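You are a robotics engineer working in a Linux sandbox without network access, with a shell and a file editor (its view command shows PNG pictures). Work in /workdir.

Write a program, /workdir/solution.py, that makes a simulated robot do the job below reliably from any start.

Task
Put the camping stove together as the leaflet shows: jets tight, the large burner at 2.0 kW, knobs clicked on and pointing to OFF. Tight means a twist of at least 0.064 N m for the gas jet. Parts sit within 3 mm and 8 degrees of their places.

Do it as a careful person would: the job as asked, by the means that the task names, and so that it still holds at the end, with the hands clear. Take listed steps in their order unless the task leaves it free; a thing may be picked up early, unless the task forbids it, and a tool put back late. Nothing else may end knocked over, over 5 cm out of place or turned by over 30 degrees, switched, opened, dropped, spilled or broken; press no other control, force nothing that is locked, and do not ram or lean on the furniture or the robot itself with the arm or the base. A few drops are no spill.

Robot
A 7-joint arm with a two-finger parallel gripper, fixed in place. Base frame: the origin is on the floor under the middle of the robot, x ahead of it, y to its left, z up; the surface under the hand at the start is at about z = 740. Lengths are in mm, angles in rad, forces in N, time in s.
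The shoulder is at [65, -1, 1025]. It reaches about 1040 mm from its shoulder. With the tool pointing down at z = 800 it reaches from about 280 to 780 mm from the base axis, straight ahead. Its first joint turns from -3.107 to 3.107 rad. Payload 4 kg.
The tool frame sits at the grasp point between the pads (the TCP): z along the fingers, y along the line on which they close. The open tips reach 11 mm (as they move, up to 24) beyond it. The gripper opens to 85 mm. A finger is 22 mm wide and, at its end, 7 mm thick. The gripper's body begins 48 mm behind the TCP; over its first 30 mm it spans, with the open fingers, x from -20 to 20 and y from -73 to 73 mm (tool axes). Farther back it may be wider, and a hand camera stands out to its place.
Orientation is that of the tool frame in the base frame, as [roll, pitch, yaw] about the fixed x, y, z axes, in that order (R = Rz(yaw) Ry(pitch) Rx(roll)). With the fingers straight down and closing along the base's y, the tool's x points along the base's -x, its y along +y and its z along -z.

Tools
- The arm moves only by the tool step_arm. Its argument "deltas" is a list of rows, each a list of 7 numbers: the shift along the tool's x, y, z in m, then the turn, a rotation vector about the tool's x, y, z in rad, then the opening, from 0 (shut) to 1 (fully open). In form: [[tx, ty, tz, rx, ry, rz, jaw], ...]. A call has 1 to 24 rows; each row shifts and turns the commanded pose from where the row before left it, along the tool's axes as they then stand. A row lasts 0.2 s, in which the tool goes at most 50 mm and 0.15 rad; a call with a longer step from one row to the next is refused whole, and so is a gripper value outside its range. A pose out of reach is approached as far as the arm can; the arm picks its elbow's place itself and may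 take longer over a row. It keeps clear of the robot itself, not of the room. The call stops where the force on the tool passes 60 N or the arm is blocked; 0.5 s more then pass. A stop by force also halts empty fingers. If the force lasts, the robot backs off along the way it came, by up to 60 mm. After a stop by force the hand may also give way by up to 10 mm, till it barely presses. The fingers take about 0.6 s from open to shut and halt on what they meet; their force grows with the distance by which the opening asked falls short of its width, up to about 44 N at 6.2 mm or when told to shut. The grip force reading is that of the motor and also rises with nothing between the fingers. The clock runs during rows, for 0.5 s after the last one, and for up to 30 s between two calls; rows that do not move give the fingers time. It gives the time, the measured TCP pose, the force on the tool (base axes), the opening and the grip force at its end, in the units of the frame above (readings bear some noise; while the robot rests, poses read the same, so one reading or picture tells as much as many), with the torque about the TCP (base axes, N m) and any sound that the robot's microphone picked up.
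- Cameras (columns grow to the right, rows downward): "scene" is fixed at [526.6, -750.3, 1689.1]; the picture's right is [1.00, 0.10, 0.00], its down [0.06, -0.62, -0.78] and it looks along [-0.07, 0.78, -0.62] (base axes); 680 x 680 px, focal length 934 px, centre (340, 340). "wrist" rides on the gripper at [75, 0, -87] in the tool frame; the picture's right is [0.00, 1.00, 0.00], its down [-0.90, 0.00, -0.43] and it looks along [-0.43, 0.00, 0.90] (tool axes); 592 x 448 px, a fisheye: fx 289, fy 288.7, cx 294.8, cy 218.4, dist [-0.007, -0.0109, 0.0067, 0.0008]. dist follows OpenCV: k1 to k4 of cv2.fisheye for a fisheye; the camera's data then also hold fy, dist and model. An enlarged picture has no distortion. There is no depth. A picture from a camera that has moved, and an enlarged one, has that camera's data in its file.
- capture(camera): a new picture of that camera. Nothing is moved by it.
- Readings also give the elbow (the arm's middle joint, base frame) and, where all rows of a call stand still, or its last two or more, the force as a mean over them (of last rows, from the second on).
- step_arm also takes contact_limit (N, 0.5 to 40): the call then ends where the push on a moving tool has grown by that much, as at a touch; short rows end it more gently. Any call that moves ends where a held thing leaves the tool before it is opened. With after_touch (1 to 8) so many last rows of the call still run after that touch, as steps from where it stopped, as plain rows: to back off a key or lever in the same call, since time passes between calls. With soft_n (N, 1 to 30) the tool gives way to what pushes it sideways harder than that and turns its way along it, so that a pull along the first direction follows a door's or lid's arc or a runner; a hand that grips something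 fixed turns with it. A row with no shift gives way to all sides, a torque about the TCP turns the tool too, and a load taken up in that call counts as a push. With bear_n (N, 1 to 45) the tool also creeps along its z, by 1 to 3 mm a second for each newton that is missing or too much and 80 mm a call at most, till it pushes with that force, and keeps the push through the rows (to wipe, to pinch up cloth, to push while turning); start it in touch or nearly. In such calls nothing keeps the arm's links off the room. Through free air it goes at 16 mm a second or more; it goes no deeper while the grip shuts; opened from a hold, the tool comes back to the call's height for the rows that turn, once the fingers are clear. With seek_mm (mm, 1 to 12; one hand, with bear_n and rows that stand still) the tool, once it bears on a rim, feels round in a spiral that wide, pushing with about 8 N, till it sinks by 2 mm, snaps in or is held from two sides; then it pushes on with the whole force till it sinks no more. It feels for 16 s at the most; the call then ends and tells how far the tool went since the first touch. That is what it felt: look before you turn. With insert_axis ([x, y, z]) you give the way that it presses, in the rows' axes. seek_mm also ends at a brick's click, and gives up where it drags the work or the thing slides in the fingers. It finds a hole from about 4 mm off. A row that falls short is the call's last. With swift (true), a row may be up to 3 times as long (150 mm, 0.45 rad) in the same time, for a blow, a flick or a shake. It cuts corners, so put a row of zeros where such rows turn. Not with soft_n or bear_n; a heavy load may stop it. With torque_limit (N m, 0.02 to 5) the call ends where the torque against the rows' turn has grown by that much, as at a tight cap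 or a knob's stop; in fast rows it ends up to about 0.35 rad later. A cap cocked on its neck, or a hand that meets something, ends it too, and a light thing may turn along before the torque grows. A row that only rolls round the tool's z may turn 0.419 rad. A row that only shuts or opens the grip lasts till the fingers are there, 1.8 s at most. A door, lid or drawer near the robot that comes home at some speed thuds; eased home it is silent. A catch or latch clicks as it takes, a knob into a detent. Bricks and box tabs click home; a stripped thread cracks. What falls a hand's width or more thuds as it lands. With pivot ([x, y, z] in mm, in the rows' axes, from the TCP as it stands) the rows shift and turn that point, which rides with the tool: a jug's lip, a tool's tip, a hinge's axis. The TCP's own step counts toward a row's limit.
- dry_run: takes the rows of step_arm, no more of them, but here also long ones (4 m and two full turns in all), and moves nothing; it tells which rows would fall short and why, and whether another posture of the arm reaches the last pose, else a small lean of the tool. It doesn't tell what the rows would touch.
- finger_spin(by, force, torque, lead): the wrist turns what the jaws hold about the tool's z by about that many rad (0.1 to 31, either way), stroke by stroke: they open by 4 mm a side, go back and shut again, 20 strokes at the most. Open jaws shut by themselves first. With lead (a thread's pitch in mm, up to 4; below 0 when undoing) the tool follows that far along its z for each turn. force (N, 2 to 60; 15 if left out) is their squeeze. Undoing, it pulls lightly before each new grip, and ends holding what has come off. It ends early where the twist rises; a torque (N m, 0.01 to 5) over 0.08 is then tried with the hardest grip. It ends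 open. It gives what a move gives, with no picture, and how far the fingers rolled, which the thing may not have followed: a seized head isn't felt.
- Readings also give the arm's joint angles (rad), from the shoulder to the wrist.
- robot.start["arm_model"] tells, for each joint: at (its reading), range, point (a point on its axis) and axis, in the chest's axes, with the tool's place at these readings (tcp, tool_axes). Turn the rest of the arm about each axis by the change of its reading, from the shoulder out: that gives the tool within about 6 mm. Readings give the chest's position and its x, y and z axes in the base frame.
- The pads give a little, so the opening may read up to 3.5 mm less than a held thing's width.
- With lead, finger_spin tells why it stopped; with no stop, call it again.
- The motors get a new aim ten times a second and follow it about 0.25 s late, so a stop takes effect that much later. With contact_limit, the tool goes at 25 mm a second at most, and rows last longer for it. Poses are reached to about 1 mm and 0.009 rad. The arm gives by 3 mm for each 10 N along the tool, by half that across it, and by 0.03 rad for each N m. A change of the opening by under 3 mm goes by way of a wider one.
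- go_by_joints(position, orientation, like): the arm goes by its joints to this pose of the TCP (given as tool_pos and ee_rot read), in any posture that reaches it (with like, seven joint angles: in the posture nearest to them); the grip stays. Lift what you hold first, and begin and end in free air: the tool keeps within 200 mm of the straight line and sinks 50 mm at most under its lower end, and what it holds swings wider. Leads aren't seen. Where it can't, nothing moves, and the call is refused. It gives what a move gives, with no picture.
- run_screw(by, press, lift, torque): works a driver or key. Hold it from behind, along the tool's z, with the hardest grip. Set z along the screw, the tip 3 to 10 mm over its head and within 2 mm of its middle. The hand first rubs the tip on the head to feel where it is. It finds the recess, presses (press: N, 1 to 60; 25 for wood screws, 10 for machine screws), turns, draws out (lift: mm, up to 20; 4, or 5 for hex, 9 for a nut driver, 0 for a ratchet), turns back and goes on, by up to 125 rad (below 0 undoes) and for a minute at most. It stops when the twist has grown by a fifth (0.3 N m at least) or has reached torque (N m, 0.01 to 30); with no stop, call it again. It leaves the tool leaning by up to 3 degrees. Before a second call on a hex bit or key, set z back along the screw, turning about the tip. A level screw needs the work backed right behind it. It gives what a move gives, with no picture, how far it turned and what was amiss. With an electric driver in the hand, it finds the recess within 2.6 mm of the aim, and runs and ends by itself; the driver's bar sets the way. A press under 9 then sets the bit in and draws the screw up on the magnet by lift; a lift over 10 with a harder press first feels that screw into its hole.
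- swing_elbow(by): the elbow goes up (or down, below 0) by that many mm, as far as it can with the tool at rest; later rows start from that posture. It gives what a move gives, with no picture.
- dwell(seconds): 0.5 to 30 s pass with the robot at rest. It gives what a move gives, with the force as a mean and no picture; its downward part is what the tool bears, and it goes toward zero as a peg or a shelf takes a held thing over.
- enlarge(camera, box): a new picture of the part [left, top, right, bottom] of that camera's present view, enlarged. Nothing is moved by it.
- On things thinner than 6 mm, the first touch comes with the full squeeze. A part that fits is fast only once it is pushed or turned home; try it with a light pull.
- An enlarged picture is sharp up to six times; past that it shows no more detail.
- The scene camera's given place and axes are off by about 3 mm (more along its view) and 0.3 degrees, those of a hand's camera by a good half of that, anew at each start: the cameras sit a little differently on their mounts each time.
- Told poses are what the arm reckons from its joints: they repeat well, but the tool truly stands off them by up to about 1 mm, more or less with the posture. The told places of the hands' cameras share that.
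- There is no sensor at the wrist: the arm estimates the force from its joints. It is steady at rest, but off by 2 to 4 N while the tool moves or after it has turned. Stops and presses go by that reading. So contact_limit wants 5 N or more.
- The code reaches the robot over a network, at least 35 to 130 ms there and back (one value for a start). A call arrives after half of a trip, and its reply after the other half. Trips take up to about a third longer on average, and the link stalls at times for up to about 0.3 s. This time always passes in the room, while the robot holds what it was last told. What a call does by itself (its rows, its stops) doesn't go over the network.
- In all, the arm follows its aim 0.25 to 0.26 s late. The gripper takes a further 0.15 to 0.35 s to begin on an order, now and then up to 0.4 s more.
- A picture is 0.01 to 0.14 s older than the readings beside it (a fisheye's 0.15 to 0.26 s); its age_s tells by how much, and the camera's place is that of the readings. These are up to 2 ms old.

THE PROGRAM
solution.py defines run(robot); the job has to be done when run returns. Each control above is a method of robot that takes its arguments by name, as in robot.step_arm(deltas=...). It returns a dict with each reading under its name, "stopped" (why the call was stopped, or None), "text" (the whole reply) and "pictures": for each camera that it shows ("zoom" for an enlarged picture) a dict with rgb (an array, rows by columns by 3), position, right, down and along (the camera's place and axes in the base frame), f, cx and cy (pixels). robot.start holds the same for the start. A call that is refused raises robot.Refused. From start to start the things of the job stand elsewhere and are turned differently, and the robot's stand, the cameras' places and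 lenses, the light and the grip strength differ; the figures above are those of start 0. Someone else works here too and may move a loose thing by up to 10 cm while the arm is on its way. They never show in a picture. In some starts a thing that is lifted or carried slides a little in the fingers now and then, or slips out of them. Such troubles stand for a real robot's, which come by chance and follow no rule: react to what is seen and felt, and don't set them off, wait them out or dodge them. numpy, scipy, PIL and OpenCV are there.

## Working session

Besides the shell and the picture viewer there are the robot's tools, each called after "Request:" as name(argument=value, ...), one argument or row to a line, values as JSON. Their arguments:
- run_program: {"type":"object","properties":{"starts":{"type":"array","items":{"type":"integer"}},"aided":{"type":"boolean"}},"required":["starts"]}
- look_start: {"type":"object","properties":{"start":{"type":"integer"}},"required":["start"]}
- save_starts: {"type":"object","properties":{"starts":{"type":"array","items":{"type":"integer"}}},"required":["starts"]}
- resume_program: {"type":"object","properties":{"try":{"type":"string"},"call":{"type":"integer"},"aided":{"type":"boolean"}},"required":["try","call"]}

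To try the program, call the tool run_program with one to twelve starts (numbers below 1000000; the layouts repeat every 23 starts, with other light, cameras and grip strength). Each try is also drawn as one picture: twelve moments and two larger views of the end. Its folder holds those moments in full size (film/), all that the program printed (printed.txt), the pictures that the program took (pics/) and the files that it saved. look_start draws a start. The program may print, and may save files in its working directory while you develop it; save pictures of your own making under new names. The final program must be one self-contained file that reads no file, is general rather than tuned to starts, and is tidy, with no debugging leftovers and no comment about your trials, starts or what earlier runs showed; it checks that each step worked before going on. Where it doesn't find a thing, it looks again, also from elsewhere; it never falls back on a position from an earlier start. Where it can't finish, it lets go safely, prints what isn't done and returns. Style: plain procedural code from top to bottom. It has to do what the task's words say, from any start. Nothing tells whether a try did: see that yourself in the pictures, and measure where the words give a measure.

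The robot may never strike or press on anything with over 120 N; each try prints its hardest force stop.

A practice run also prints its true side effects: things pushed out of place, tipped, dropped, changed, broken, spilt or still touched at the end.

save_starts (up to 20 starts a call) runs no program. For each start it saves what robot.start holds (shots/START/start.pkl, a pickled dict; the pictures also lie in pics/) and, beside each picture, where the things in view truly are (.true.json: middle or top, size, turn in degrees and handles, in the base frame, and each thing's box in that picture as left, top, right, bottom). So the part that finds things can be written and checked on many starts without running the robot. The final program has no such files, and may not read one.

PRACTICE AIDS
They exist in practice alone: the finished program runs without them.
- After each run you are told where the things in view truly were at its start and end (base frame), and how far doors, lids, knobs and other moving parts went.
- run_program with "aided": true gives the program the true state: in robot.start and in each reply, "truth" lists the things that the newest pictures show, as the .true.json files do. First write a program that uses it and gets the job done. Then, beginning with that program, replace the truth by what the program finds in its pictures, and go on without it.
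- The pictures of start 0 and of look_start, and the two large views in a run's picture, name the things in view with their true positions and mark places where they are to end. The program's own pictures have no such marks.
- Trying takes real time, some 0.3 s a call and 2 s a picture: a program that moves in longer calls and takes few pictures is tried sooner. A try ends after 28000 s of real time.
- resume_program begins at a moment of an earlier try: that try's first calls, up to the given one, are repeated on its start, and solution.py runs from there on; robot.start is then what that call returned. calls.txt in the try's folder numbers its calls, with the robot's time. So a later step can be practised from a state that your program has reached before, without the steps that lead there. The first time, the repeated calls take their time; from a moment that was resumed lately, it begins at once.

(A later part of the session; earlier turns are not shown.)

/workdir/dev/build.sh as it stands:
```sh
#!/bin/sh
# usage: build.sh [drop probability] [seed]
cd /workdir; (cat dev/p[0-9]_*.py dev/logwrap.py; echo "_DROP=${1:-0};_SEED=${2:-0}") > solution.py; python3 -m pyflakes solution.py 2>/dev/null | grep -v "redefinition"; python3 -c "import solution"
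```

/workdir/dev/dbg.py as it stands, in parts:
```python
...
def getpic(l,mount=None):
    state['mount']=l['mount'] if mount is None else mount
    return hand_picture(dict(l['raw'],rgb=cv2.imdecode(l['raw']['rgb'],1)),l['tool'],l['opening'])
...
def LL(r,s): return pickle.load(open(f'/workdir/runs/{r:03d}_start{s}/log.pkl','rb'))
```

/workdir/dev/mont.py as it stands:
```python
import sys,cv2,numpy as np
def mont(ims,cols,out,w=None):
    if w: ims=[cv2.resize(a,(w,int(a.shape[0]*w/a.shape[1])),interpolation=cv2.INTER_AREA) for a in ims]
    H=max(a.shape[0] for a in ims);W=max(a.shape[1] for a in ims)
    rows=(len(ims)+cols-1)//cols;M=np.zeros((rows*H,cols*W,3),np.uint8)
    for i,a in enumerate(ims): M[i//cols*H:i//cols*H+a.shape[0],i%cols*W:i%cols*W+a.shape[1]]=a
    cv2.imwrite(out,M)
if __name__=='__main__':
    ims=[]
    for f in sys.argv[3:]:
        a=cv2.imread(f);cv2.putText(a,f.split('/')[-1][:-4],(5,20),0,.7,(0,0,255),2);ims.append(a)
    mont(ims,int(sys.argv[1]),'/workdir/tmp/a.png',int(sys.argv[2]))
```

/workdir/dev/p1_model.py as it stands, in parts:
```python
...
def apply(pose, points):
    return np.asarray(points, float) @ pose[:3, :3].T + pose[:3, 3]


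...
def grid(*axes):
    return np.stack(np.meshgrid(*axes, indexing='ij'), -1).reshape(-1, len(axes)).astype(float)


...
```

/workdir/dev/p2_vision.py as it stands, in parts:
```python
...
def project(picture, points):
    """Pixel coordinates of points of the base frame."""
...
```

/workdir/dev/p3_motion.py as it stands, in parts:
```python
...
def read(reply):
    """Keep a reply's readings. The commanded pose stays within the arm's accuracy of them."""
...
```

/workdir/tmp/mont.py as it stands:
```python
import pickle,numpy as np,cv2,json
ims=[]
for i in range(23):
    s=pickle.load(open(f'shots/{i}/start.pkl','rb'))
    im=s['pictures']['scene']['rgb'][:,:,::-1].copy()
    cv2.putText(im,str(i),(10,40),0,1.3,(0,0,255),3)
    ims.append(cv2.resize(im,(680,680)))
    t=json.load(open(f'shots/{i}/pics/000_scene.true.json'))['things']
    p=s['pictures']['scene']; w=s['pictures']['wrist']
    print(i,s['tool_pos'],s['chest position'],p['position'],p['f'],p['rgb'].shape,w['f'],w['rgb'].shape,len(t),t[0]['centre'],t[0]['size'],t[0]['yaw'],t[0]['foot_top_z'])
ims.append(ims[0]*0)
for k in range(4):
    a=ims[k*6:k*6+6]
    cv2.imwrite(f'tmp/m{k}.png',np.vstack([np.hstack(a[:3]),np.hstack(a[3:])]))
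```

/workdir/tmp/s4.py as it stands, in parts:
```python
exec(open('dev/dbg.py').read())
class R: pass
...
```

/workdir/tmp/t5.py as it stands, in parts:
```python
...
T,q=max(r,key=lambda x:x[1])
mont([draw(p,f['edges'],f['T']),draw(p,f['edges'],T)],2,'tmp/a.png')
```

Request:
run_program(
  starts=[18,19,20,22,24,25,26,28,29,33,35,36],
)

```text
start 18: the program ran to its end; ended at 749 s after 342 calls; force stops 0; side effects: none; picture: runs/017_start18/film.png
truly, at the start (base frame, mm): stove body middle [452.0, 443.0, 786.0], turned -45.0 degrees; drip tray middle [183.0, 579.0, 749.0], turned -132.0 degrees; mixing tube middle [112.0, 696.0, 753.0], turned 66.0 degrees; large burner crown middle [462.0, 118.0, 748.0], turned -133.0 degrees; large burner cap middle [62.0, 660.0, 748.0], turned 141.0 degrees; pan support middle [309.0, 700.0, 775.0], turned -135.0 degrees; drip tray middle [566.0, 161.0, 749.0], turned -141.0 degrees; mixing tube middle [332.0, 341.0, 753.0], turned -163.0 degrees; small burner crown middle [159.0, 749.0, 748.0], turned 60.0 degrees; small burner cap middle [656.0, 68.0, 748.0], turned -147.0 degrees; pan support middle [753.0, 272.0, 775.0], turned 54.0 degrees; gas jet middle [304.0, 383.0, 747.0], turned 56.0 degrees; control knob middle [169.0, 445.0, 750.0], turned 22.0 degrees; gas jet middle [287.0, 286.0, 747.0], turned -126.0 degrees; control knob middle [408.0, 199.0, 750.0], turned -166.0 degrees
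truly, at the end (base frame, mm): stove body middle [453.0, 443.0, 786.0], turned -45.0 degrees; drip tray middle [400.0, 516.0, 803.0], turned -44.0 degrees; large burner crown middle [400.0, 515.0, 828.0], turned -97.0 degrees; large burner cap middle [400.0, 516.0, 838.0], turned 116.0 degrees; pan support middle [400.0, 515.0, 829.0], turned -135.0 degrees; drip tray middle [524.0, 391.0, 803.0], turned -45.0 degrees; small burner crown middle [525.0, 391.0, 828.0], turned 25.0 degrees; small burner cap middle [525.0, 391.0, 838.0], turned -102.0 degrees; pan support middle [525.0, 391.0, 829.0], turned 135.0 degrees; control knob middle [455.0, 321.0, 806.0], turned -45.0 degrees; control knob middle [330.0, 445.0, 806.0], turned -45.0 degrees
The stove is assembled.

start 19: the program ran to its end; ended at 783 s after 358 calls; force stops 0; side effects: none; picture: runs/017_start19/film.png
truly, at the start (base frame, mm): stove body middle [414.0, 485.0, 786.0], turned -45.0 degrees; drip tray middle [135.0, 610.0, 749.0], turned -25.0 degrees; mixing tube middle [196.0, 459.0, 753.0], turned -119.0 degrees; large burner crown middle [518.0, 160.0, 748.0], turned -135.0 degrees; large burner cap middle [6.0, 817.0, 748.0], turned 120.0 degrees; pan support middle [221.0, 787.0, 775.0], turned -132.0 degrees; drip tray middle [688.0, 362.0, 749.0], turned -57.0 degrees; mixing tube middle [317.0, 263.0, 753.0], turned 30.0 degrees; small burner crown middle [-14.0, 633.0, 748.0], turned -66.0 degrees; small burner cap middle [558.0, 98.0, 748.0], turned 63.0 degrees; pan support middle [799.0, 207.0, 775.0], turned 156.0 degrees; gas jet middle [371.0, 315.0, 747.0], turned 122.0 degrees; control knob middle [210.0, 404.0, 750.0], turned 48.0 degrees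; gas jet middle [377.0, 208.0, 747.0], turned -3.0 degrees; control knob middle [542.0, 257.0, 750.0], turned -79.0 degrees
truly, at the end (base frame, mm): stove body middle [414.0, 485.0, 786.0], turned -45.0 degrees; drip tray middle [362.0, 558.0, 803.0], turned -45.0 degrees; large burner crown middle [363.0, 557.0, 828.0], turned -60.0 degrees; large burner cap middle [363.0, 558.0, 838.0], turned 75.0 degrees; pan support middle [362.0, 558.0, 829.0], turned -135.0 degrees; drip tray middle [487.0, 433.0, 803.0], turned -45.0 degrees; mixing tube middle [487.0, 432.0, 813.0], turned 15.0 degrees; small burner crown middle [487.0, 432.0, 828.0], turned -131.0 degrees; small burner cap middle [487.0, 432.0, 838.0], turned 128.0 degrees; pan support middle [487.0, 433.0, 829.0], turned 135.0 degrees; control knob middle [292.0, 487.0, 806.0], turned -45.0 degrees; control knob middle [417.0, 363.0, 806.0], turned -46.0 degrees
The stove is assembled.

start 20: the program ran to its end; ended at 864 s after 390 calls; force stops 0; side effects: none; picture: runs/017_start20/film.png
truly, at the start (base frame, mm): stove body middle [370.0, 502.0, 786.0], turned -44.0 degrees; drip tray middle [101.0, 646.0, 749.0], turned 31.0 degrees; mixing tube middle [224.0, 390.0, 753.0], turned 134.0 degrees; large burner crown middle [631.0, 162.0, 748.0], turned -68.0 degrees; large burner cap middle [-46.0, 762.0, 748.0], turned 122.0 degrees; pan support middle [237.0, 771.0, 775.0], turned -39.0 degrees; drip tray middle [463.0, 205.0, 749.0], turned -137.0 degrees; mixing tube middle [119.0, 417.0, 753.0], turned -156.0 degrees; small burner crown middle [-60.0, 630.0, 748.0], turned -74.0 degrees; small burner cap middle [504.0, 102.0, 748.0], turned 17.0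 degrees; pan support middle [715.0, 326.0, 775.0], turned -46.0 degrees; gas jet middle [292.0, 350.0, 747.0], turned -32.0 degrees; control knob middle [111.0, 483.0, 750.0], turned 22.0 degrees; gas jet middle [216.0, 341.0, 747.0], turned 127.0 degrees; control knob middle [387.0, 139.0, 750.0], turned -109.0 degrees
truly, at the end (base frame, mm): stove body middle [370.0, 502.0, 786.0], turned -44.0 degrees; drip tray middle [316.0, 573.0, 803.0], turned -43.0 degrees; large burner crown middle [316.0, 573.0, 828.0], turned -22.0 degrees; large burner cap middle [317.0, 573.0, 838.0], turned 69.0 degrees; pan support middle [317.0, 573.0, 829.0], turned -44.0 degrees; drip tray middle [443.0, 452.0, 803.0], turned -43.0 degrees; small burner crown middle [443.0, 451.0, 828.0], turned -118.0 degrees; small burner cap middle [444.0, 451.0, 838.0], turned 84.0 degrees; pan support middle [444.0, 452.0, 829.0], turned 46.0 degrees; control knob middle [248.0, 501.0, 806.0], turned -44.0 degrees; control knob middle [375.0, 380.0, 806.0], turned -43.0 degrees
Trying again: the support is no longer where it was seen.
The stove is assembled.

start 22: the program ran to its end; ended at 776 s after 347 calls; force stops 0; side effects: none; picture: runs/017_start22/film.png
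truly, at the start (base frame, mm): stove body middle [403.0, 469.0, 786.0], turned -46.0 degrees; drip tray middle [77.0, 533.0, 749.0], turned 0.0 degrees; mixing tube middle [311.0, 329.0, 753.0], turned -17.0 degrees; large burner crown middle [657.0, 73.0, 748.0], turned 110.0 degrees; large burner cap middle [132.0, 711.0, 748.0], turned -151.0 degrees; pan support middle [323.0, 842.0, 775.0], turned -49.0 degrees; drip tray middle [538.0, 156.0, 749.0], turned -120.0 degrees; mixing tube middle [417.0, 233.0, 753.0], turned 85.0 degrees; small burner crown middle [-17.0, 604.0, 748.0], turned 117.0 degrees; small burner cap middle [484.0, 21.0, 748.0], turned -91.0 degrees; pan support middle [759.0, 348.0, 775.0], turned -160.0 degrees; gas jet middle [269.0, 397.0, 747.0], turned -134.0 degrees; control knob middle [179.0, 394.0, 750.0], turned 3.0 degrees; gas jet middle [385.0, 190.0, 747.0], turned -96.0 degrees; control knob middle [422.0, 89.0, 750.0], turned -136.0 degrees
truly, at the end (base frame, mm): stove body middle [403.0, 469.0, 786.0], turned -47.0 degrees; drip tray middle [353.0, 543.0, 803.0], turned -46.0 degrees; large burner crown middle [353.0, 543.0, 828.0], turned 164.0 degrees; large burner cap middle [353.0, 543.0, 838.0], turned -167.0 degrees; pan support middle [352.0, 542.0, 829.0], turned -47.0 degrees; drip tray middle [474.0, 415.0, 803.0], turned -46.0 degrees; small burner crown middle [474.0, 415.0, 828.0], turned 60.0 degrees; small burner cap middle [474.0, 414.0, 838.0], turned -37.0 degrees; pan support middle [474.0, 415.0, 829.0], turned -136.0 degrees; control knob middle [402.0, 346.0, 806.0], turned -47.0 degrees; control knob middle [281.0, 474.0, 806.0], turned -46.0 degrees
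The stove is assembled.

start 24: the program ran to its end; ended at 857 s after 373 calls; force stops 0; side effects: none; picture: runs/017_start24/film.png
truly, at the start (base frame, mm): stove body middle [450.0, 450.0, 786.0], turned -45.0 degrees; drip tray middle [154.0, 537.0, 749.0], turned 10.0 degrees; mixing tube middle [217.0, 438.0, 753.0], turned -82.0 degrees; large burner crown middle [683.0, 112.0, 748.0], turned -74.0 degrees; large burner cap middle [-4.0, 636.0, 748.0], turned 46.0 degrees; pan support middle [249.0, 718.0, 775.0], turned -20.0 degrees; drip tray middle [538.0, 135.0, 749.0], turned -121.0 degrees; mixing tube middle [329.0, 231.0, 753.0], turned -117.0 degrees; small burner crown middle [72.0, 609.0, 748.0], turned -30.0 degrees; small burner cap middle [587.0, 32.0, 748.0], turned 133.0 degrees; pan support middle [789.0, 369.0, 775.0], turned -91.0 degrees; gas jet middle [337.0, 359.0, 747.0], turned -120.0 degrees; control knob middle [267.0, 336.0, 750.0], turned 74.0 degrees; gas jet middle [339.0, 310.0, 747.0], turned 25.0 degrees; control knob middle [423.0, 205.0, 750.0], turned -96.0 degrees
truly, at the end (base frame, mm): stove body middle [450.0, 450.0, 786.0], turned -45.0 degrees; drip tray middle [398.0, 522.0, 803.0], turned -45.0 degrees; large burner crown middle [399.0, 522.0, 828.0], turned -30.0 degrees; large burner cap middle [398.0, 523.0, 838.0], turned -30.0 degrees; pan support middle [397.0, 522.0, 829.0], turned -45.0 degrees; drip tray middle [522.0, 398.0, 803.0], turned -45.0 degrees; small burner crown middle [522.0, 397.0, 828.0], turned -70.0 degrees; small burner cap middle [522.0, 397.0, 838.0], turned 168.0 degrees; pan support middle [522.0, 398.0, 829.0], turned -135.0 degrees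; control knob middle [327.0, 452.0, 806.0], turned -45.0 degrees; control knob middle [452.0, 327.0, 806.0], turned -45.0 degrees
Trying again: the fingers missed the small crown.
The stove is assembled.

start 25: the program ran to its end; ended at 859 s after 378 calls; force stops 0; side effects: none; picture: runs/017_start25/film.png
truly, at the start (base frame, mm): stove body middle [401.0, 538.0, 786.0], turned -46.0 degrees; drip tray middle [102.0, 647.0, 749.0], turned 39.0 degrees; mixing tube middle [291.0, 341.0, 753.0], turned -66.0 degrees; large burner crown middle [618.0, 98.0, 748.0], turned -142.0 degrees; large burner cap middle [-27.0, 777.0, 748.0], turned 73.0 degrees; pan support middle [289.0, 865.0, 775.0], turned -42.0 degrees; drip tray middle [488.0, 255.0, 749.0], turned -128.0 degrees; mixing tube middle [158.0, 433.0, 753.0], turned -108.0 degrees; small burner crown middle [-53.0, 642.0, 748.0], turned 154.0 degrees; small burner cap middle [758.0, 244.0, 748.0], turned -153.0 degrees; pan support middle [623.0, 331.0, 775.0], turned 135.0 degrees; gas jet middle [228.0, 335.0, 747.0], turned 26.0 degrees; control knob middle [246.0, 441.0, 750.0], turned 70.0 degrees; gas jet middle [344.0, 291.0, 747.0], turned -160.0 degrees; control knob middle [373.0, 177.0, 750.0], turned -174.0 degrees
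truly, at the end (base frame, mm): stove body middle [401.0, 538.0, 786.0], turned -46.0 degrees; drip tray middle [350.0, 611.0, 803.0], turned -46.0 degrees; large burner crown middle [349.0, 611.0, 828.0], turned -86.0 degrees; large burner cap middle [349.0, 611.0, 838.0], turned 32.0 degrees; pan support middle [349.0, 611.0, 829.0], turned -46.0 degrees; drip tray middle [473.0, 486.0, 803.0], turned -45.0 degrees; small burner crown middle [473.0, 485.0, 828.0], turned 88.0 degrees; small burner cap middle [473.0, 486.0, 838.0], turned -104.0 degrees; pan support middle [473.0, 485.0, 829.0], turned -136.0 degrees; control knob middle [279.0, 542.0, 806.0], turned -45.0 degrees; control knob middle [402.0, 416.0, 806.0], turned -45.0 degrees
Trying again: the small cap slipped.
The stove is assembled.

start 26: the program ran to its end; ended at 781 s after 355 calls; force stops 0; side effects: none; picture: runs/017_start26/film.png
truly, at the start (base frame, mm): stove body middle [419.0, 486.0, 786.0], turned -44.0 degrees; drip tray middle [131.0, 584.0, 749.0], turned 16.0 degrees; mixing tube middle [178.0, 416.0, 753.0], turned -12.0 degrees; large burner crown middle [613.0, 45.0, 748.0], turned -57.0 degrees; large burner cap middle [77.0, 794.0, 748.0], turned 15.0 degrees; pan support middle [245.0, 716.0, 775.0], turned -25.0 degrees; drip tray middle [626.0, 250.0, 749.0], turned -137.0 degrees; mixing tube middle [266.0, 339.0, 753.0], turned 84.0 degrees; small burner crown middle [-24.0, 659.0, 748.0], turned -72.0 degrees; small burner cap middle [751.0, 157.0, 748.0], turned 67.0 degrees; pan support middle [749.0, 393.0, 775.0], turned 69.0 degrees; gas jet middle [245.0, 402.0, 747.0], turned -96.0 degrees; control knob middle [223.0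, 464.0, 750.0], turned -136.0 degrees; gas jet middle [429.0, 255.0, 747.0], turned 168.0 degrees; control knob middle [362.0, 275.0, 750.0], turned -44.0 degrees
truly, at the end (base frame, mm): stove body middle [419.0, 486.0, 786.0], turned -44.0 degrees; drip tray middle [365.0, 557.0, 803.0], turned -44.0 degrees; large burner crown middle [365.0, 557.0, 828.0], turned 6.0 degrees; large burner cap middle [365.0, 557.0, 838.0], turned -9.0 degrees; pan support middle [365.0, 558.0, 829.0], turned -44.0 degrees; drip tray middle [492.0, 435.0, 803.0], turned -43.0 degrees; small burner crown middle [492.0, 436.0, 828.0], turned -126.0 degrees; small burner cap middle [492.0, 436.0, 838.0], turned 113.0 degrees; pan support middle [492.0, 435.0, 829.0], turned 46.0 degrees; control knob middle [423.0, 364.0, 806.0], turned -44.0 degrees; control knob middle [296.0, 486.0, 806.0], turned -44.0 degrees
The stove is assembled.

start 28: the program ran to its end; ended at 978 s after 415 calls; force stops 0; side effects: none; picture: runs/017_start28/film.png
truly, at the start (base frame, mm): stove body middle [485.0, 485.0, 786.0], turned -45.0 degrees; drip tray middle [207.0, 609.0, 749.0], turned 13.0 degrees; mixing tube middle [292.0, 403.0, 753.0], turned -146.0 degrees; large burner crown middle [767.0, 93.0, 748.0], turned 30.0 degrees; large burner cap middle [140.0, 806.0, 748.0], turned 33.0 degrees; pan support middle [362.0, 783.0, 775.0], turned -5.0 degrees; drip tray middle [607.0, 174.0, 749.0], turned -119.0 degrees; mixing tube middle [365.0, 312.0, 753.0], turned -145.0 degrees; small burner crown middle [76.0, 740.0, 748.0], turned -177.0 degrees; small burner cap middle [454.0, 172.0, 748.0], turned 150.0 degrees; pan support middle [739.0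, 289.0, 775.0], turned -147.0 degrees; gas jet middle [347.0, 405.0, 747.0], turned 86.0 degrees; control knob middle [156.0, 496.0, 750.0], turned -147.0 degrees; gas jet middle [425.0, 344.0, 747.0], turned -75.0 degrees; control knob middle [485.0, 262.0, 750.0], turned -62.0 degrees
truly, at the end (base frame, mm): stove body middle [485.0, 485.0, 786.0], turned -45.0 degrees; drip tray middle [433.0, 558.0, 803.0], turned -45.0 degrees; large burner crown middle [432.0, 558.0, 828.0], turned 76.0 degrees; large burner cap middle [433.0, 558.0, 838.0], turned 18.0 degrees; pan support middle [433.0, 558.0, 829.0], turned 45.0 degrees; drip tray middle [557.0, 433.0, 803.0], turned -45.0 degrees; mixing tube middle [558.0, 433.0, 813.0], turned -149.0 degrees; small burner crown middle [558.0, 433.0, 828.0], turned 75.0 degrees; small burner cap middle [558.0, 433.0, 838.0], turned -175.0 degrees; pan support middle [558.0, 433.0, 829.0], turned -45.0 degrees; control knob middle [363.0, 487.0, 806.0], turned -45.0 degrees; control knob middle [487.0, 363.0, 806.0], turned -44.0 degrees
Trying again: the tray slipped.
Trying again: the tube slipped.
Trying again: the small crown slipped.
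The stove is assembled.

start 29: the program ran to its end; ended at 788 s after 348 calls; force stops 0; side effects: none; picture: runs/017_start29/film.png
truly, at the start (base frame, mm): stove body middle [430.0, 493.0, 786.0], turned -45.0 degrees; drip tray middle [140.0, 590.0, 749.0], turned 4.0 degrees; mixing tube middle [390.0, 274.0, 753.0], turned 146.0 degrees; large burner crown middle [554.0, 204.0, 748.0], turned 119.0 degrees; large burner cap middle [35.0, 671.0, 748.0], turned -25.0 degrees; pan support middle [228.0, 791.0, 775.0], turned -73.0 degrees; drip tray middle [736.0, 188.0, 749.0], turned -39.0 degrees; mixing tube middle [212.0, 400.0, 753.0], turned -85.0 degrees; small burner crown middle [-72.0, 686.0, 748.0], turned 139.0 degrees; small burner cap middle [602.0, 297.0, 748.0], turned 172.0 degrees; pan support middle [765.0, 399.0, 775.0], turned 120.0 degrees; gas jet middle [203.0, 453.0, 747.0], turned 0.0 degrees; control knob middle [58.0, 518.0, 750.0], turned 49.0 degrees; gas jet middle [258.0, 339.0, 747.0], turned 170.0 degrees; control knob middle [326.0, 367.0, 750.0], turned -94.0 degrees
truly, at the end (base frame, mm): stove body middle [431.0, 494.0, 786.0], turned -45.0 degrees; drip tray middle [379.0, 566.0, 803.0], turned -45.0 degrees; large burner crown middle [378.0, 566.0, 828.0], turned 158.0 degrees; large burner cap middle [378.0, 567.0, 838.0], turned -48.0 degrees; pan support middle [378.0, 566.0, 829.0], turned -45.0 degrees; drip tray middle [504.0, 441.0, 803.0], turned -45.0 degrees; small burner crown middle [503.0, 442.0, 828.0], turned 69.0 degrees; small burner cap middle [503.0, 441.0, 838.0], turned -133.0 degrees; pan support middle [503.0, 442.0, 829.0], turned 45.0 degrees; control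 knob middle [433.0, 371.0, 806.0], turned -44.0 degrees; control knob middle [308.0, 495.0, 806.0], turned -44.0 degrees
Trying again: the fingers missed the large cap.
The stove is assembled.

start 33: the program ran to its end; ended at 805 s after 367 calls; force stops 0; side effects: none; picture: runs/017_start33/film.png
truly, at the start (base frame, mm): stove body middle [450.0, 450.0, 786.0], turned -45.0 degrees; drip tray middle [215.0, 681.0, 749.0], turned 23.0 degrees; mixing tube middle [343.0, 317.0, 753.0], turned -167.0 degrees; large burner crown middle [698.0, 45.0, 748.0], turned -36.0 degrees; large burner cap middle [82.0, 790.0, 748.0], turned 94.0 degrees; pan support middle [357.0, 779.0, 775.0], turned -30.0 degrees; drip tray middle [585.0, 108.0, 749.0], turned -31.0 degrees; mixing tube middle [416.0, 183.0, 753.0], turned 67.0 degrees; small burner crown middle [70.0, 636.0, 748.0], turned 25.0 degrees; small burner cap middle [760.0, 147.0, 748.0], turned -28.0 degrees; pan support middle [684.0, 242.0, 775.0], turned -48.0 degrees; gas jet middle [314.0, 350.0, 747.0], turned -5.0 degrees; control knob middle [223.0, 386.0, 750.0], turned -176.0 degrees; gas jet middle [346.0, 251.0, 747.0], turned -14.0 degrees; control knob middle [451.0, 231.0, 750.0], turned 66.0 degrees
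truly, at the end (base frame, mm): stove body middle [450.0, 450.0, 786.0], turned -45.0 degrees; drip tray middle [398.0, 522.0, 803.0], turned -45.0 degrees; large burner crown middle [398.0, 523.0, 828.0], turned 19.0 degrees; large burner cap middle [397.0, 522.0, 838.0], turned 59.0 degrees; pan support middle [398.0, 521.0, 829.0], turned -45.0 degrees; drip tray middle [522.0, 398.0, 803.0], turned -45.0 degrees; small burner crown middle [522.0, 397.0, 828.0], turned -29.0 degrees; small burner cap middle [522.0, 397.0, 838.0], turned 86.0 degrees; pan support middle [522.0, 398.0, 829.0], turned -45.0 degrees; control knob middle [452.0, 328.0, 806.0], turned -45.0 degrees; control knob middle [327.0, 452.0, 806.0], turned -45.0 degrees
The stove is assembled.

start 35: the program ran to its end; ended at 813 s after 362 calls; force stops 0; side effects: none; picture: runs/017_start35/film.png
truly, at the start (base frame, mm): stove body middle [467.0, 534.0, 786.0], turned -46.0 degrees; drip tray middle [106.0, 596.0, 749.0], turned -135.0 degrees; mixing tube middle [33.0, 673.0, 753.0], turned -28.0 degrees; large burner crown middle [648.0, 89.0, 748.0], turned 77.0 degrees; large burner cap middle [116.0, 853.0, 748.0], turned -66.0 degrees; pan support middle [232.0, 708.0, 775.0], turned 145.0 degrees; drip tray middle [554.0, 218.0, 749.0], turned -98.0 degrees; mixing tube middle [452.0, 313.0, 753.0], turned -25.0 degrees; small burner crown middle [46.0, 798.0, 748.0], turned -77.0 degrees; small burner cap middle [668.0, 282.0, 748.0], turned 45.0 degrees; pan support middle [772.0, 365.0, 775.0], turned -22.0 degrees; gas jet middle [191.0, 485.0, 747.0], turned -145.0 degrees; control knob middle [281.0, 500.0, 750.0], turned 48.0 degrees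; gas jet middle [246.0, 422.0, 747.0], turned 91.0 degrees; control knob middle [337.0, 370.0, 750.0], turned -99.0 degrees
truly, at the end (base frame, mm): stove body middle [467.0, 534.0, 786.0], turned -46.0 degrees; drip tray middle [416.0, 608.0, 803.0], turned -46.0 degrees; large burner crown middle [417.0, 608.0, 828.0], turned 130.0 degrees; large burner cap middle [418.0, 608.0, 838.0], turned -102.0 degrees; pan support middle [417.0, 608.0, 829.0], turned 133.0 degrees; drip tray middle [538.0, 481.0, 803.0], turned -46.0 degrees; mixing tube middle [538.0, 480.0, 813.0], turned -1.0 degrees; small burner crown middle [538.0, 479.0, 828.0], turned -123.0 degrees; small burner cap middle [538.0, 480.0, 838.0], turned 140.0 degrees; pan support middle [538.0, 481.0, 829.0], turned -47.0 degrees; control knob middle [345.0, 539.0, 806.0], turned -46.0 degrees; control knob middle [466.0, 412.0, 806.0], turned -46.0 degrees
The stove is assembled.

start 36: the program ran to its end; ended at 753 s after 344 calls; force stops 0; side effects: none; picture: runs/017_start36/film.png
truly, at the start (base frame, mm): stove body middle [379.0, 450.0, 786.0], turned -45.0 degrees; drip tray middle [69.0, 533.0, 749.0], turned -18.0 degrees; mixing tube middle [298.0, 270.0, 753.0], turned 34.0 degrees; large burner crown middle [595.0, -22.0, 748.0], turned 129.0 degrees; large burner cap middle [114.0, 763.0, 748.0], turned 105.0 degrees; pan support middle [192.0, 638.0, 775.0], turned -43.0 degrees; drip tray middle [547.0, 223.0, 749.0], turned -114.0 degrees; mixing tube middle [266.0, 331.0, 753.0], turned 84.0 degrees; small burner crown middle [34.0, 691.0, 748.0], turned -174.0 degrees; small burner cap middle [625.0, 115.0, 748.0], turned 142.0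 degrees; pan support middle [705.0, 306.0, 775.0], turned -115.0 degrees; gas jet middle [160.0, 434.0, 747.0], turned -39.0 degrees; control knob middle [211.0, 365.0, 750.0], turned 45.0 degrees; gas jet middle [235.0, 293.0, 747.0], turned 50.0 degrees; control knob middle [368.0, 182.0, 750.0], turned 51.0 degrees
truly, at the end (base frame, mm): stove body middle [379.0, 450.0, 786.0], turned -45.0 degrees; drip tray middle [327.0, 523.0, 803.0], turned -45.0 degrees; mixing tube middle [451.0, 398.0, 813.0], turned 29.0 degrees; large burner crown middle [327.0, 522.0, 828.0], turned -166.0 degrees; large burner cap middle [327.0, 522.0, 838.0], turned 50.0 degrees; pan support middle [327.0, 522.0, 829.0], turned -45.0 degrees; drip tray middle [451.0, 398.0, 803.0], turned -45.0 degrees; small burner crown middle [452.0, 398.0, 828.0], turned 151.0 degrees; small burner cap middle [452.0, 399.0, 838.0], turned -163.0 degrees; pan support middle [452.0, 398.0, 829.0], turned -45.0 degrees; control knob middle [381.0, 328.0, 806.0], turned -45.0 degrees; control knob middle [257.0, 452.0, 806.0], turned -45.0 degrees
The stove is assembled.
```

```bash
cd /workdir; N=16 python3 dev/sum.py 17 | cut -c1-210; ls runs/017_start28; cat runs/017_start28/printed.txt
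```

```text
017_start25 seated 14 worst 1.6 tight 2 snap 2 real time 1245
     : untwist [2.173, -0.764, 1.412, 1.669, 0.752, 1.609, 2.356] [0.016, 0.276, 0.044, 1.536, -0.01, 1.33, 0.014]
     small cap 1: t 605.5 [736.9, 270.0, 825.8] F [0.7, 0.3, 0.3] o 0.0 ['stopped in row 8: the held thing left the tool; the commanded pose is now the measured one']
     small cap 1: SAY Trying again: the small cap slipped.
     small cap 1: FALLEN 79 ([751.0, 255.0, 748.0], 2) at [446.0, 39.0, -46.0] true []
     support -1: fit measure_stove [90] d [-0.1 -0.1 -0.2] q 0.36
     knob 1: fit find_standing [107] d [-2.1 -0.6 -0.1] q 0.05
     knob 1: fit find_standing [107] d [-0. -0. -0.] q 0.13
017_start33 seated 14 worst 1.3 tight 2 snap 2 real time 1174
     : untwist [-0.578, 0.421, -1.14, 1.518, 0.384, 1.449, 2.566] [0.147, 0.279, -0.052, 1.534, 0.012, 1.332, -0.01]
     knob -1: PLAN [([0.44, 0.0], [0.0, 0.6, 0.4]), ([-1.75, 0.0], [-0.0, 0.7, -1.7])] OTHER
017_start18 seated 14 worst 1.6 tight 2 snap 2 real time 1119
     knob 1: fit find_standing [101] d [ 2.   5.7 -0.2] q 0.17
     knob 1: fit find_standing [101] d [-0.   0.1 -0.2] q 0.14
     knob 1: fit find_standing [103] d [-0.6 -0.3 -0.1] q 0.03
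     knob 1: fit find_standing [103] d [ 0. -0. -0.] q 0.09
017_start28 seated 14 worst 1.8 tight 2 snap 2 real time 1510
     tray 1: t 376.8 [604.8, 225.7, 804.8] F [-0.6, 1.1, -0.2] o 0.0 ['stopped in row 8: the held thing left the tool; the commanded pose is now the measured one']
     tray 1: SAY Trying again: the tray slipped.
     tray 1: FALLEN 37 ([606.0, 188.0, 749.0], 1) at [295.0, -138.0, -44.0] true []
     tube -1: t 483.8 [318.3, 435.6, 835.4] F [-0.5, -1.5, 0.5] o 0.0 ['stopped in row 9: the held thing left the tool; the commanded pose is now the measured one']
     tube -1: SAY Trying again: the tube slipped.
     tube -1: FALLEN 50 ([305.0, 421.0, 752.0], 1) at [-82.0, -187.0, -41.0] true []
     small crown 1: SAY Trying again: the small crown slipped.
     small crown 1: t 647.7 [276.0, 582.6, 836.2] F [-0.6, 0.3, -1.6] o 0.0 ['stopped in row 3: the held thing left the tool; the commanded pose is now the measured one']
     small crown 1: FALLEN 77 ([278.0, 587.0, 747.0], 0) at [-219.0, -89.0, -46.0] true []
017_start36 seated 14 worst 1.8 tight 2 snap 2 real time 1158
     : untwist [1.009, 0.634, 1.107, 1.299, -0.417, 1.388, -0.773] [0.326, 0.276, 0.024, 1.536, -0.005, 1.33, 0.012]
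017_start19 seated 14 worst 1.8 tight 2 snap 2 real time 1160
017_start26 seated 14 worst 1.6 tight 2 snap 2 real time 1161
     : untwist [0.922, 0.789, 1.147, 1.051, -0.567, 1.525, -0.763] [0.347, 0.274, 0.002, 1.539, 0.0, 1.326, 0.002]
     knob 1: PLAN [([-0.46, 0.0], [0.0, 0.7, -0.5]), ([1.57, 0.0], [-0.0, 0.8, 1.6])] OTHER
017_start20 seated 14 worst 1.5 tight 2 snap 2 real time 1259
     : untwist [0.993, 0.632, 0.925, 1.208, -0.333, 1.401, -0.922] [0.393, 0.278, -0.019, 1.534, 0.003, 1.332, -0.002]
     small cap 1: fit find_standing [78] d [ 1.2  1.1 -0.1] q 0.05
     small cap 1: fit find_standing [78] d [ 0.   0.  -0.1] q 0.05
     support -1: untwist [0.691, 0.688, -0.822, 1.117, 0.461, 1.281, 0.185] [1.108, 0.276, -0.026, 1.536, 0.005, 1.326, -0.005]
     support 1: fit pick [99] d [-4.5  0.3  0.8] q 0.12
     support 1: SAY Trying again: the support is no longer where it was seen.
     support 1: fit find_standing [102] d [0. 0. 0.] q 0.00
     support 1: fit find_standing [102] d [ 0.6 -0.1 -0. ] q 0.06
     knob 1: fit find_standing [118] d [-1.6 -1.4 -0. ] q 0.04
     knob 1: fit find_standing [118] d [-0.1 -0.1  0. ] q 0.11
017_start24 seated 14 worst 1.4 tight 2 snap 2 real time 1182
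     : untwist [0.08, 0.492, 0.745, 1.335, -0.33, 1.438, -2.494] [-0.36, 0.276, 0.012, 1.538, -0.005, 1.33, 0.007]
     small crown 1: SAY Trying again: the fingers missed the small crown.
     small crown 1: fit find_standing [63] d [-0.6  0.2  0. ] q 0.01
     small crown 1: fit find_standing [63] d [-0.  0. -0.] q 0.01
017_start22 seated 14 worst 1.9 tight 2 snap 2 real time 1119
     : untwist [2.061, -0.667, 1.361, 1.646, 0.651, 1.639, 2.443] [-0.037, 0.278, 0.005, 1.534, -0.003, 1.332, 0.009]
017_start29 seated 14 worst 1.8 tight 2 snap 2 real time 1216
     : untwist [-0.344, 0.332, -0.965, 1.609, 0.278, 1.347, 2.484] [0.328, 0.281, -0.056, 1.532, 0.017, 1.332, -0.009]
     : untwist [0.799, 0.712, 0.792, 1.005, -0.325, 1.473, -0.944] [0.354, 0.278, 0.002, 1.534, 0.002, 1.332, 0.0]
     large cap -1: SAY Trying again: the fingers missed the large cap.
     large cap -1: fit find_standing [70] d [ 0.2  0.5 -0. ] q 0.01
     large cap -1: fit find_standing [70] d [ 0.  0. -0.] q 0.01
017_start35 seated 14 worst 2.0 tight 2 snap 2 real time 1186
     : untwist [-0.648, 0.538, -1.147, 1.485, 0.49, 1.435, 2.628] [0.045, 0.276, -0.005, 1.539, 0.0, 1.326, 0.005]
     knob -1: PLAN [([-0.31, 0.0], [-0.0, 0.8, -0.3]), ([-1.57, 0.0], [-0.0, 1.0, -1.6])] OTHER
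calls.txt
dev.txt
film
film.png
log.pkl
pics
printed.txt
solution.py
Trying again: the tray slipped.
Trying again: the tube slipped.
Trying again: the small crown slipped.
The stove is assembled.
```

View /workdir/runs/017_start28/film.png

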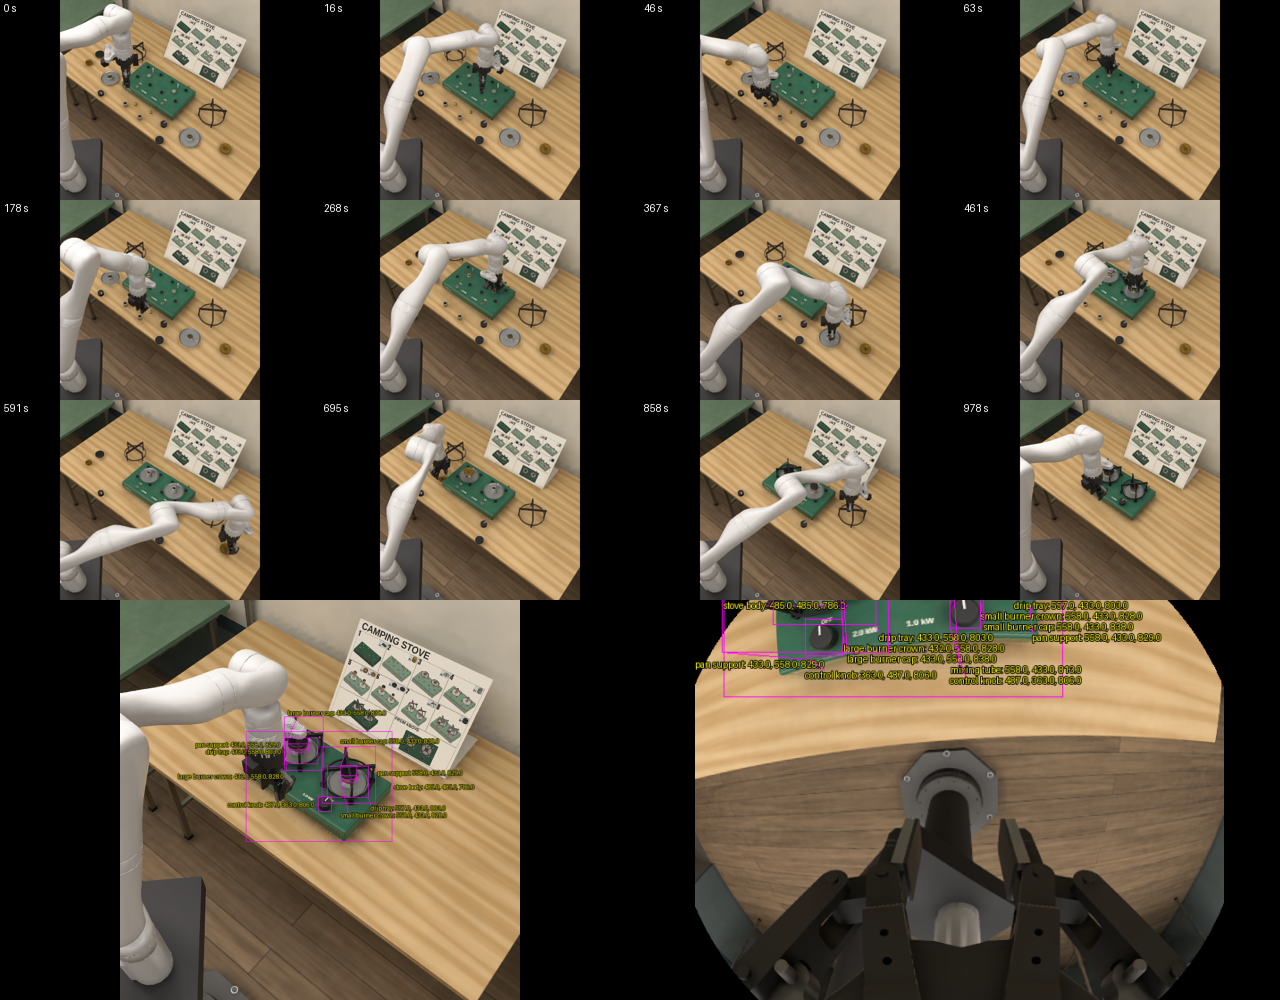

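```bash
cd /workdir && cat > tmp/t7.py <<'E'
exec(open('dev/dbg.py').read())
ims=[]
for s in (18,19,20,22,24,25,26,28,29,33,35,36):
    L=LL(17,s);l=[l for l in L if l['fits'] and l['fits'][0]['who']=='measure_stove'][-1];p=getpic(l)
    xs,ys=np.arange(-170,170,.9),np.arange(80,-135,-.9)
    g=apply(l['stove'],grid(xs,ys,[0])).reshape(len(xs),len(ys),3).transpose(1,0,2)
    im=cv2.remap(p['rgb'],project(p,g).astype(np.float32),None,cv2.INTER_LINEAR)[:,:,::-1].copy();cv2.putText(im,str(s),(5,25),0,.9,(255,255,0),2);ims.append(im)
mont(ims,4,'tmp/a.png')
E
python3 tmp/t7.py; sh dev/build.sh 0.35 5
```

```text
(no output)
```

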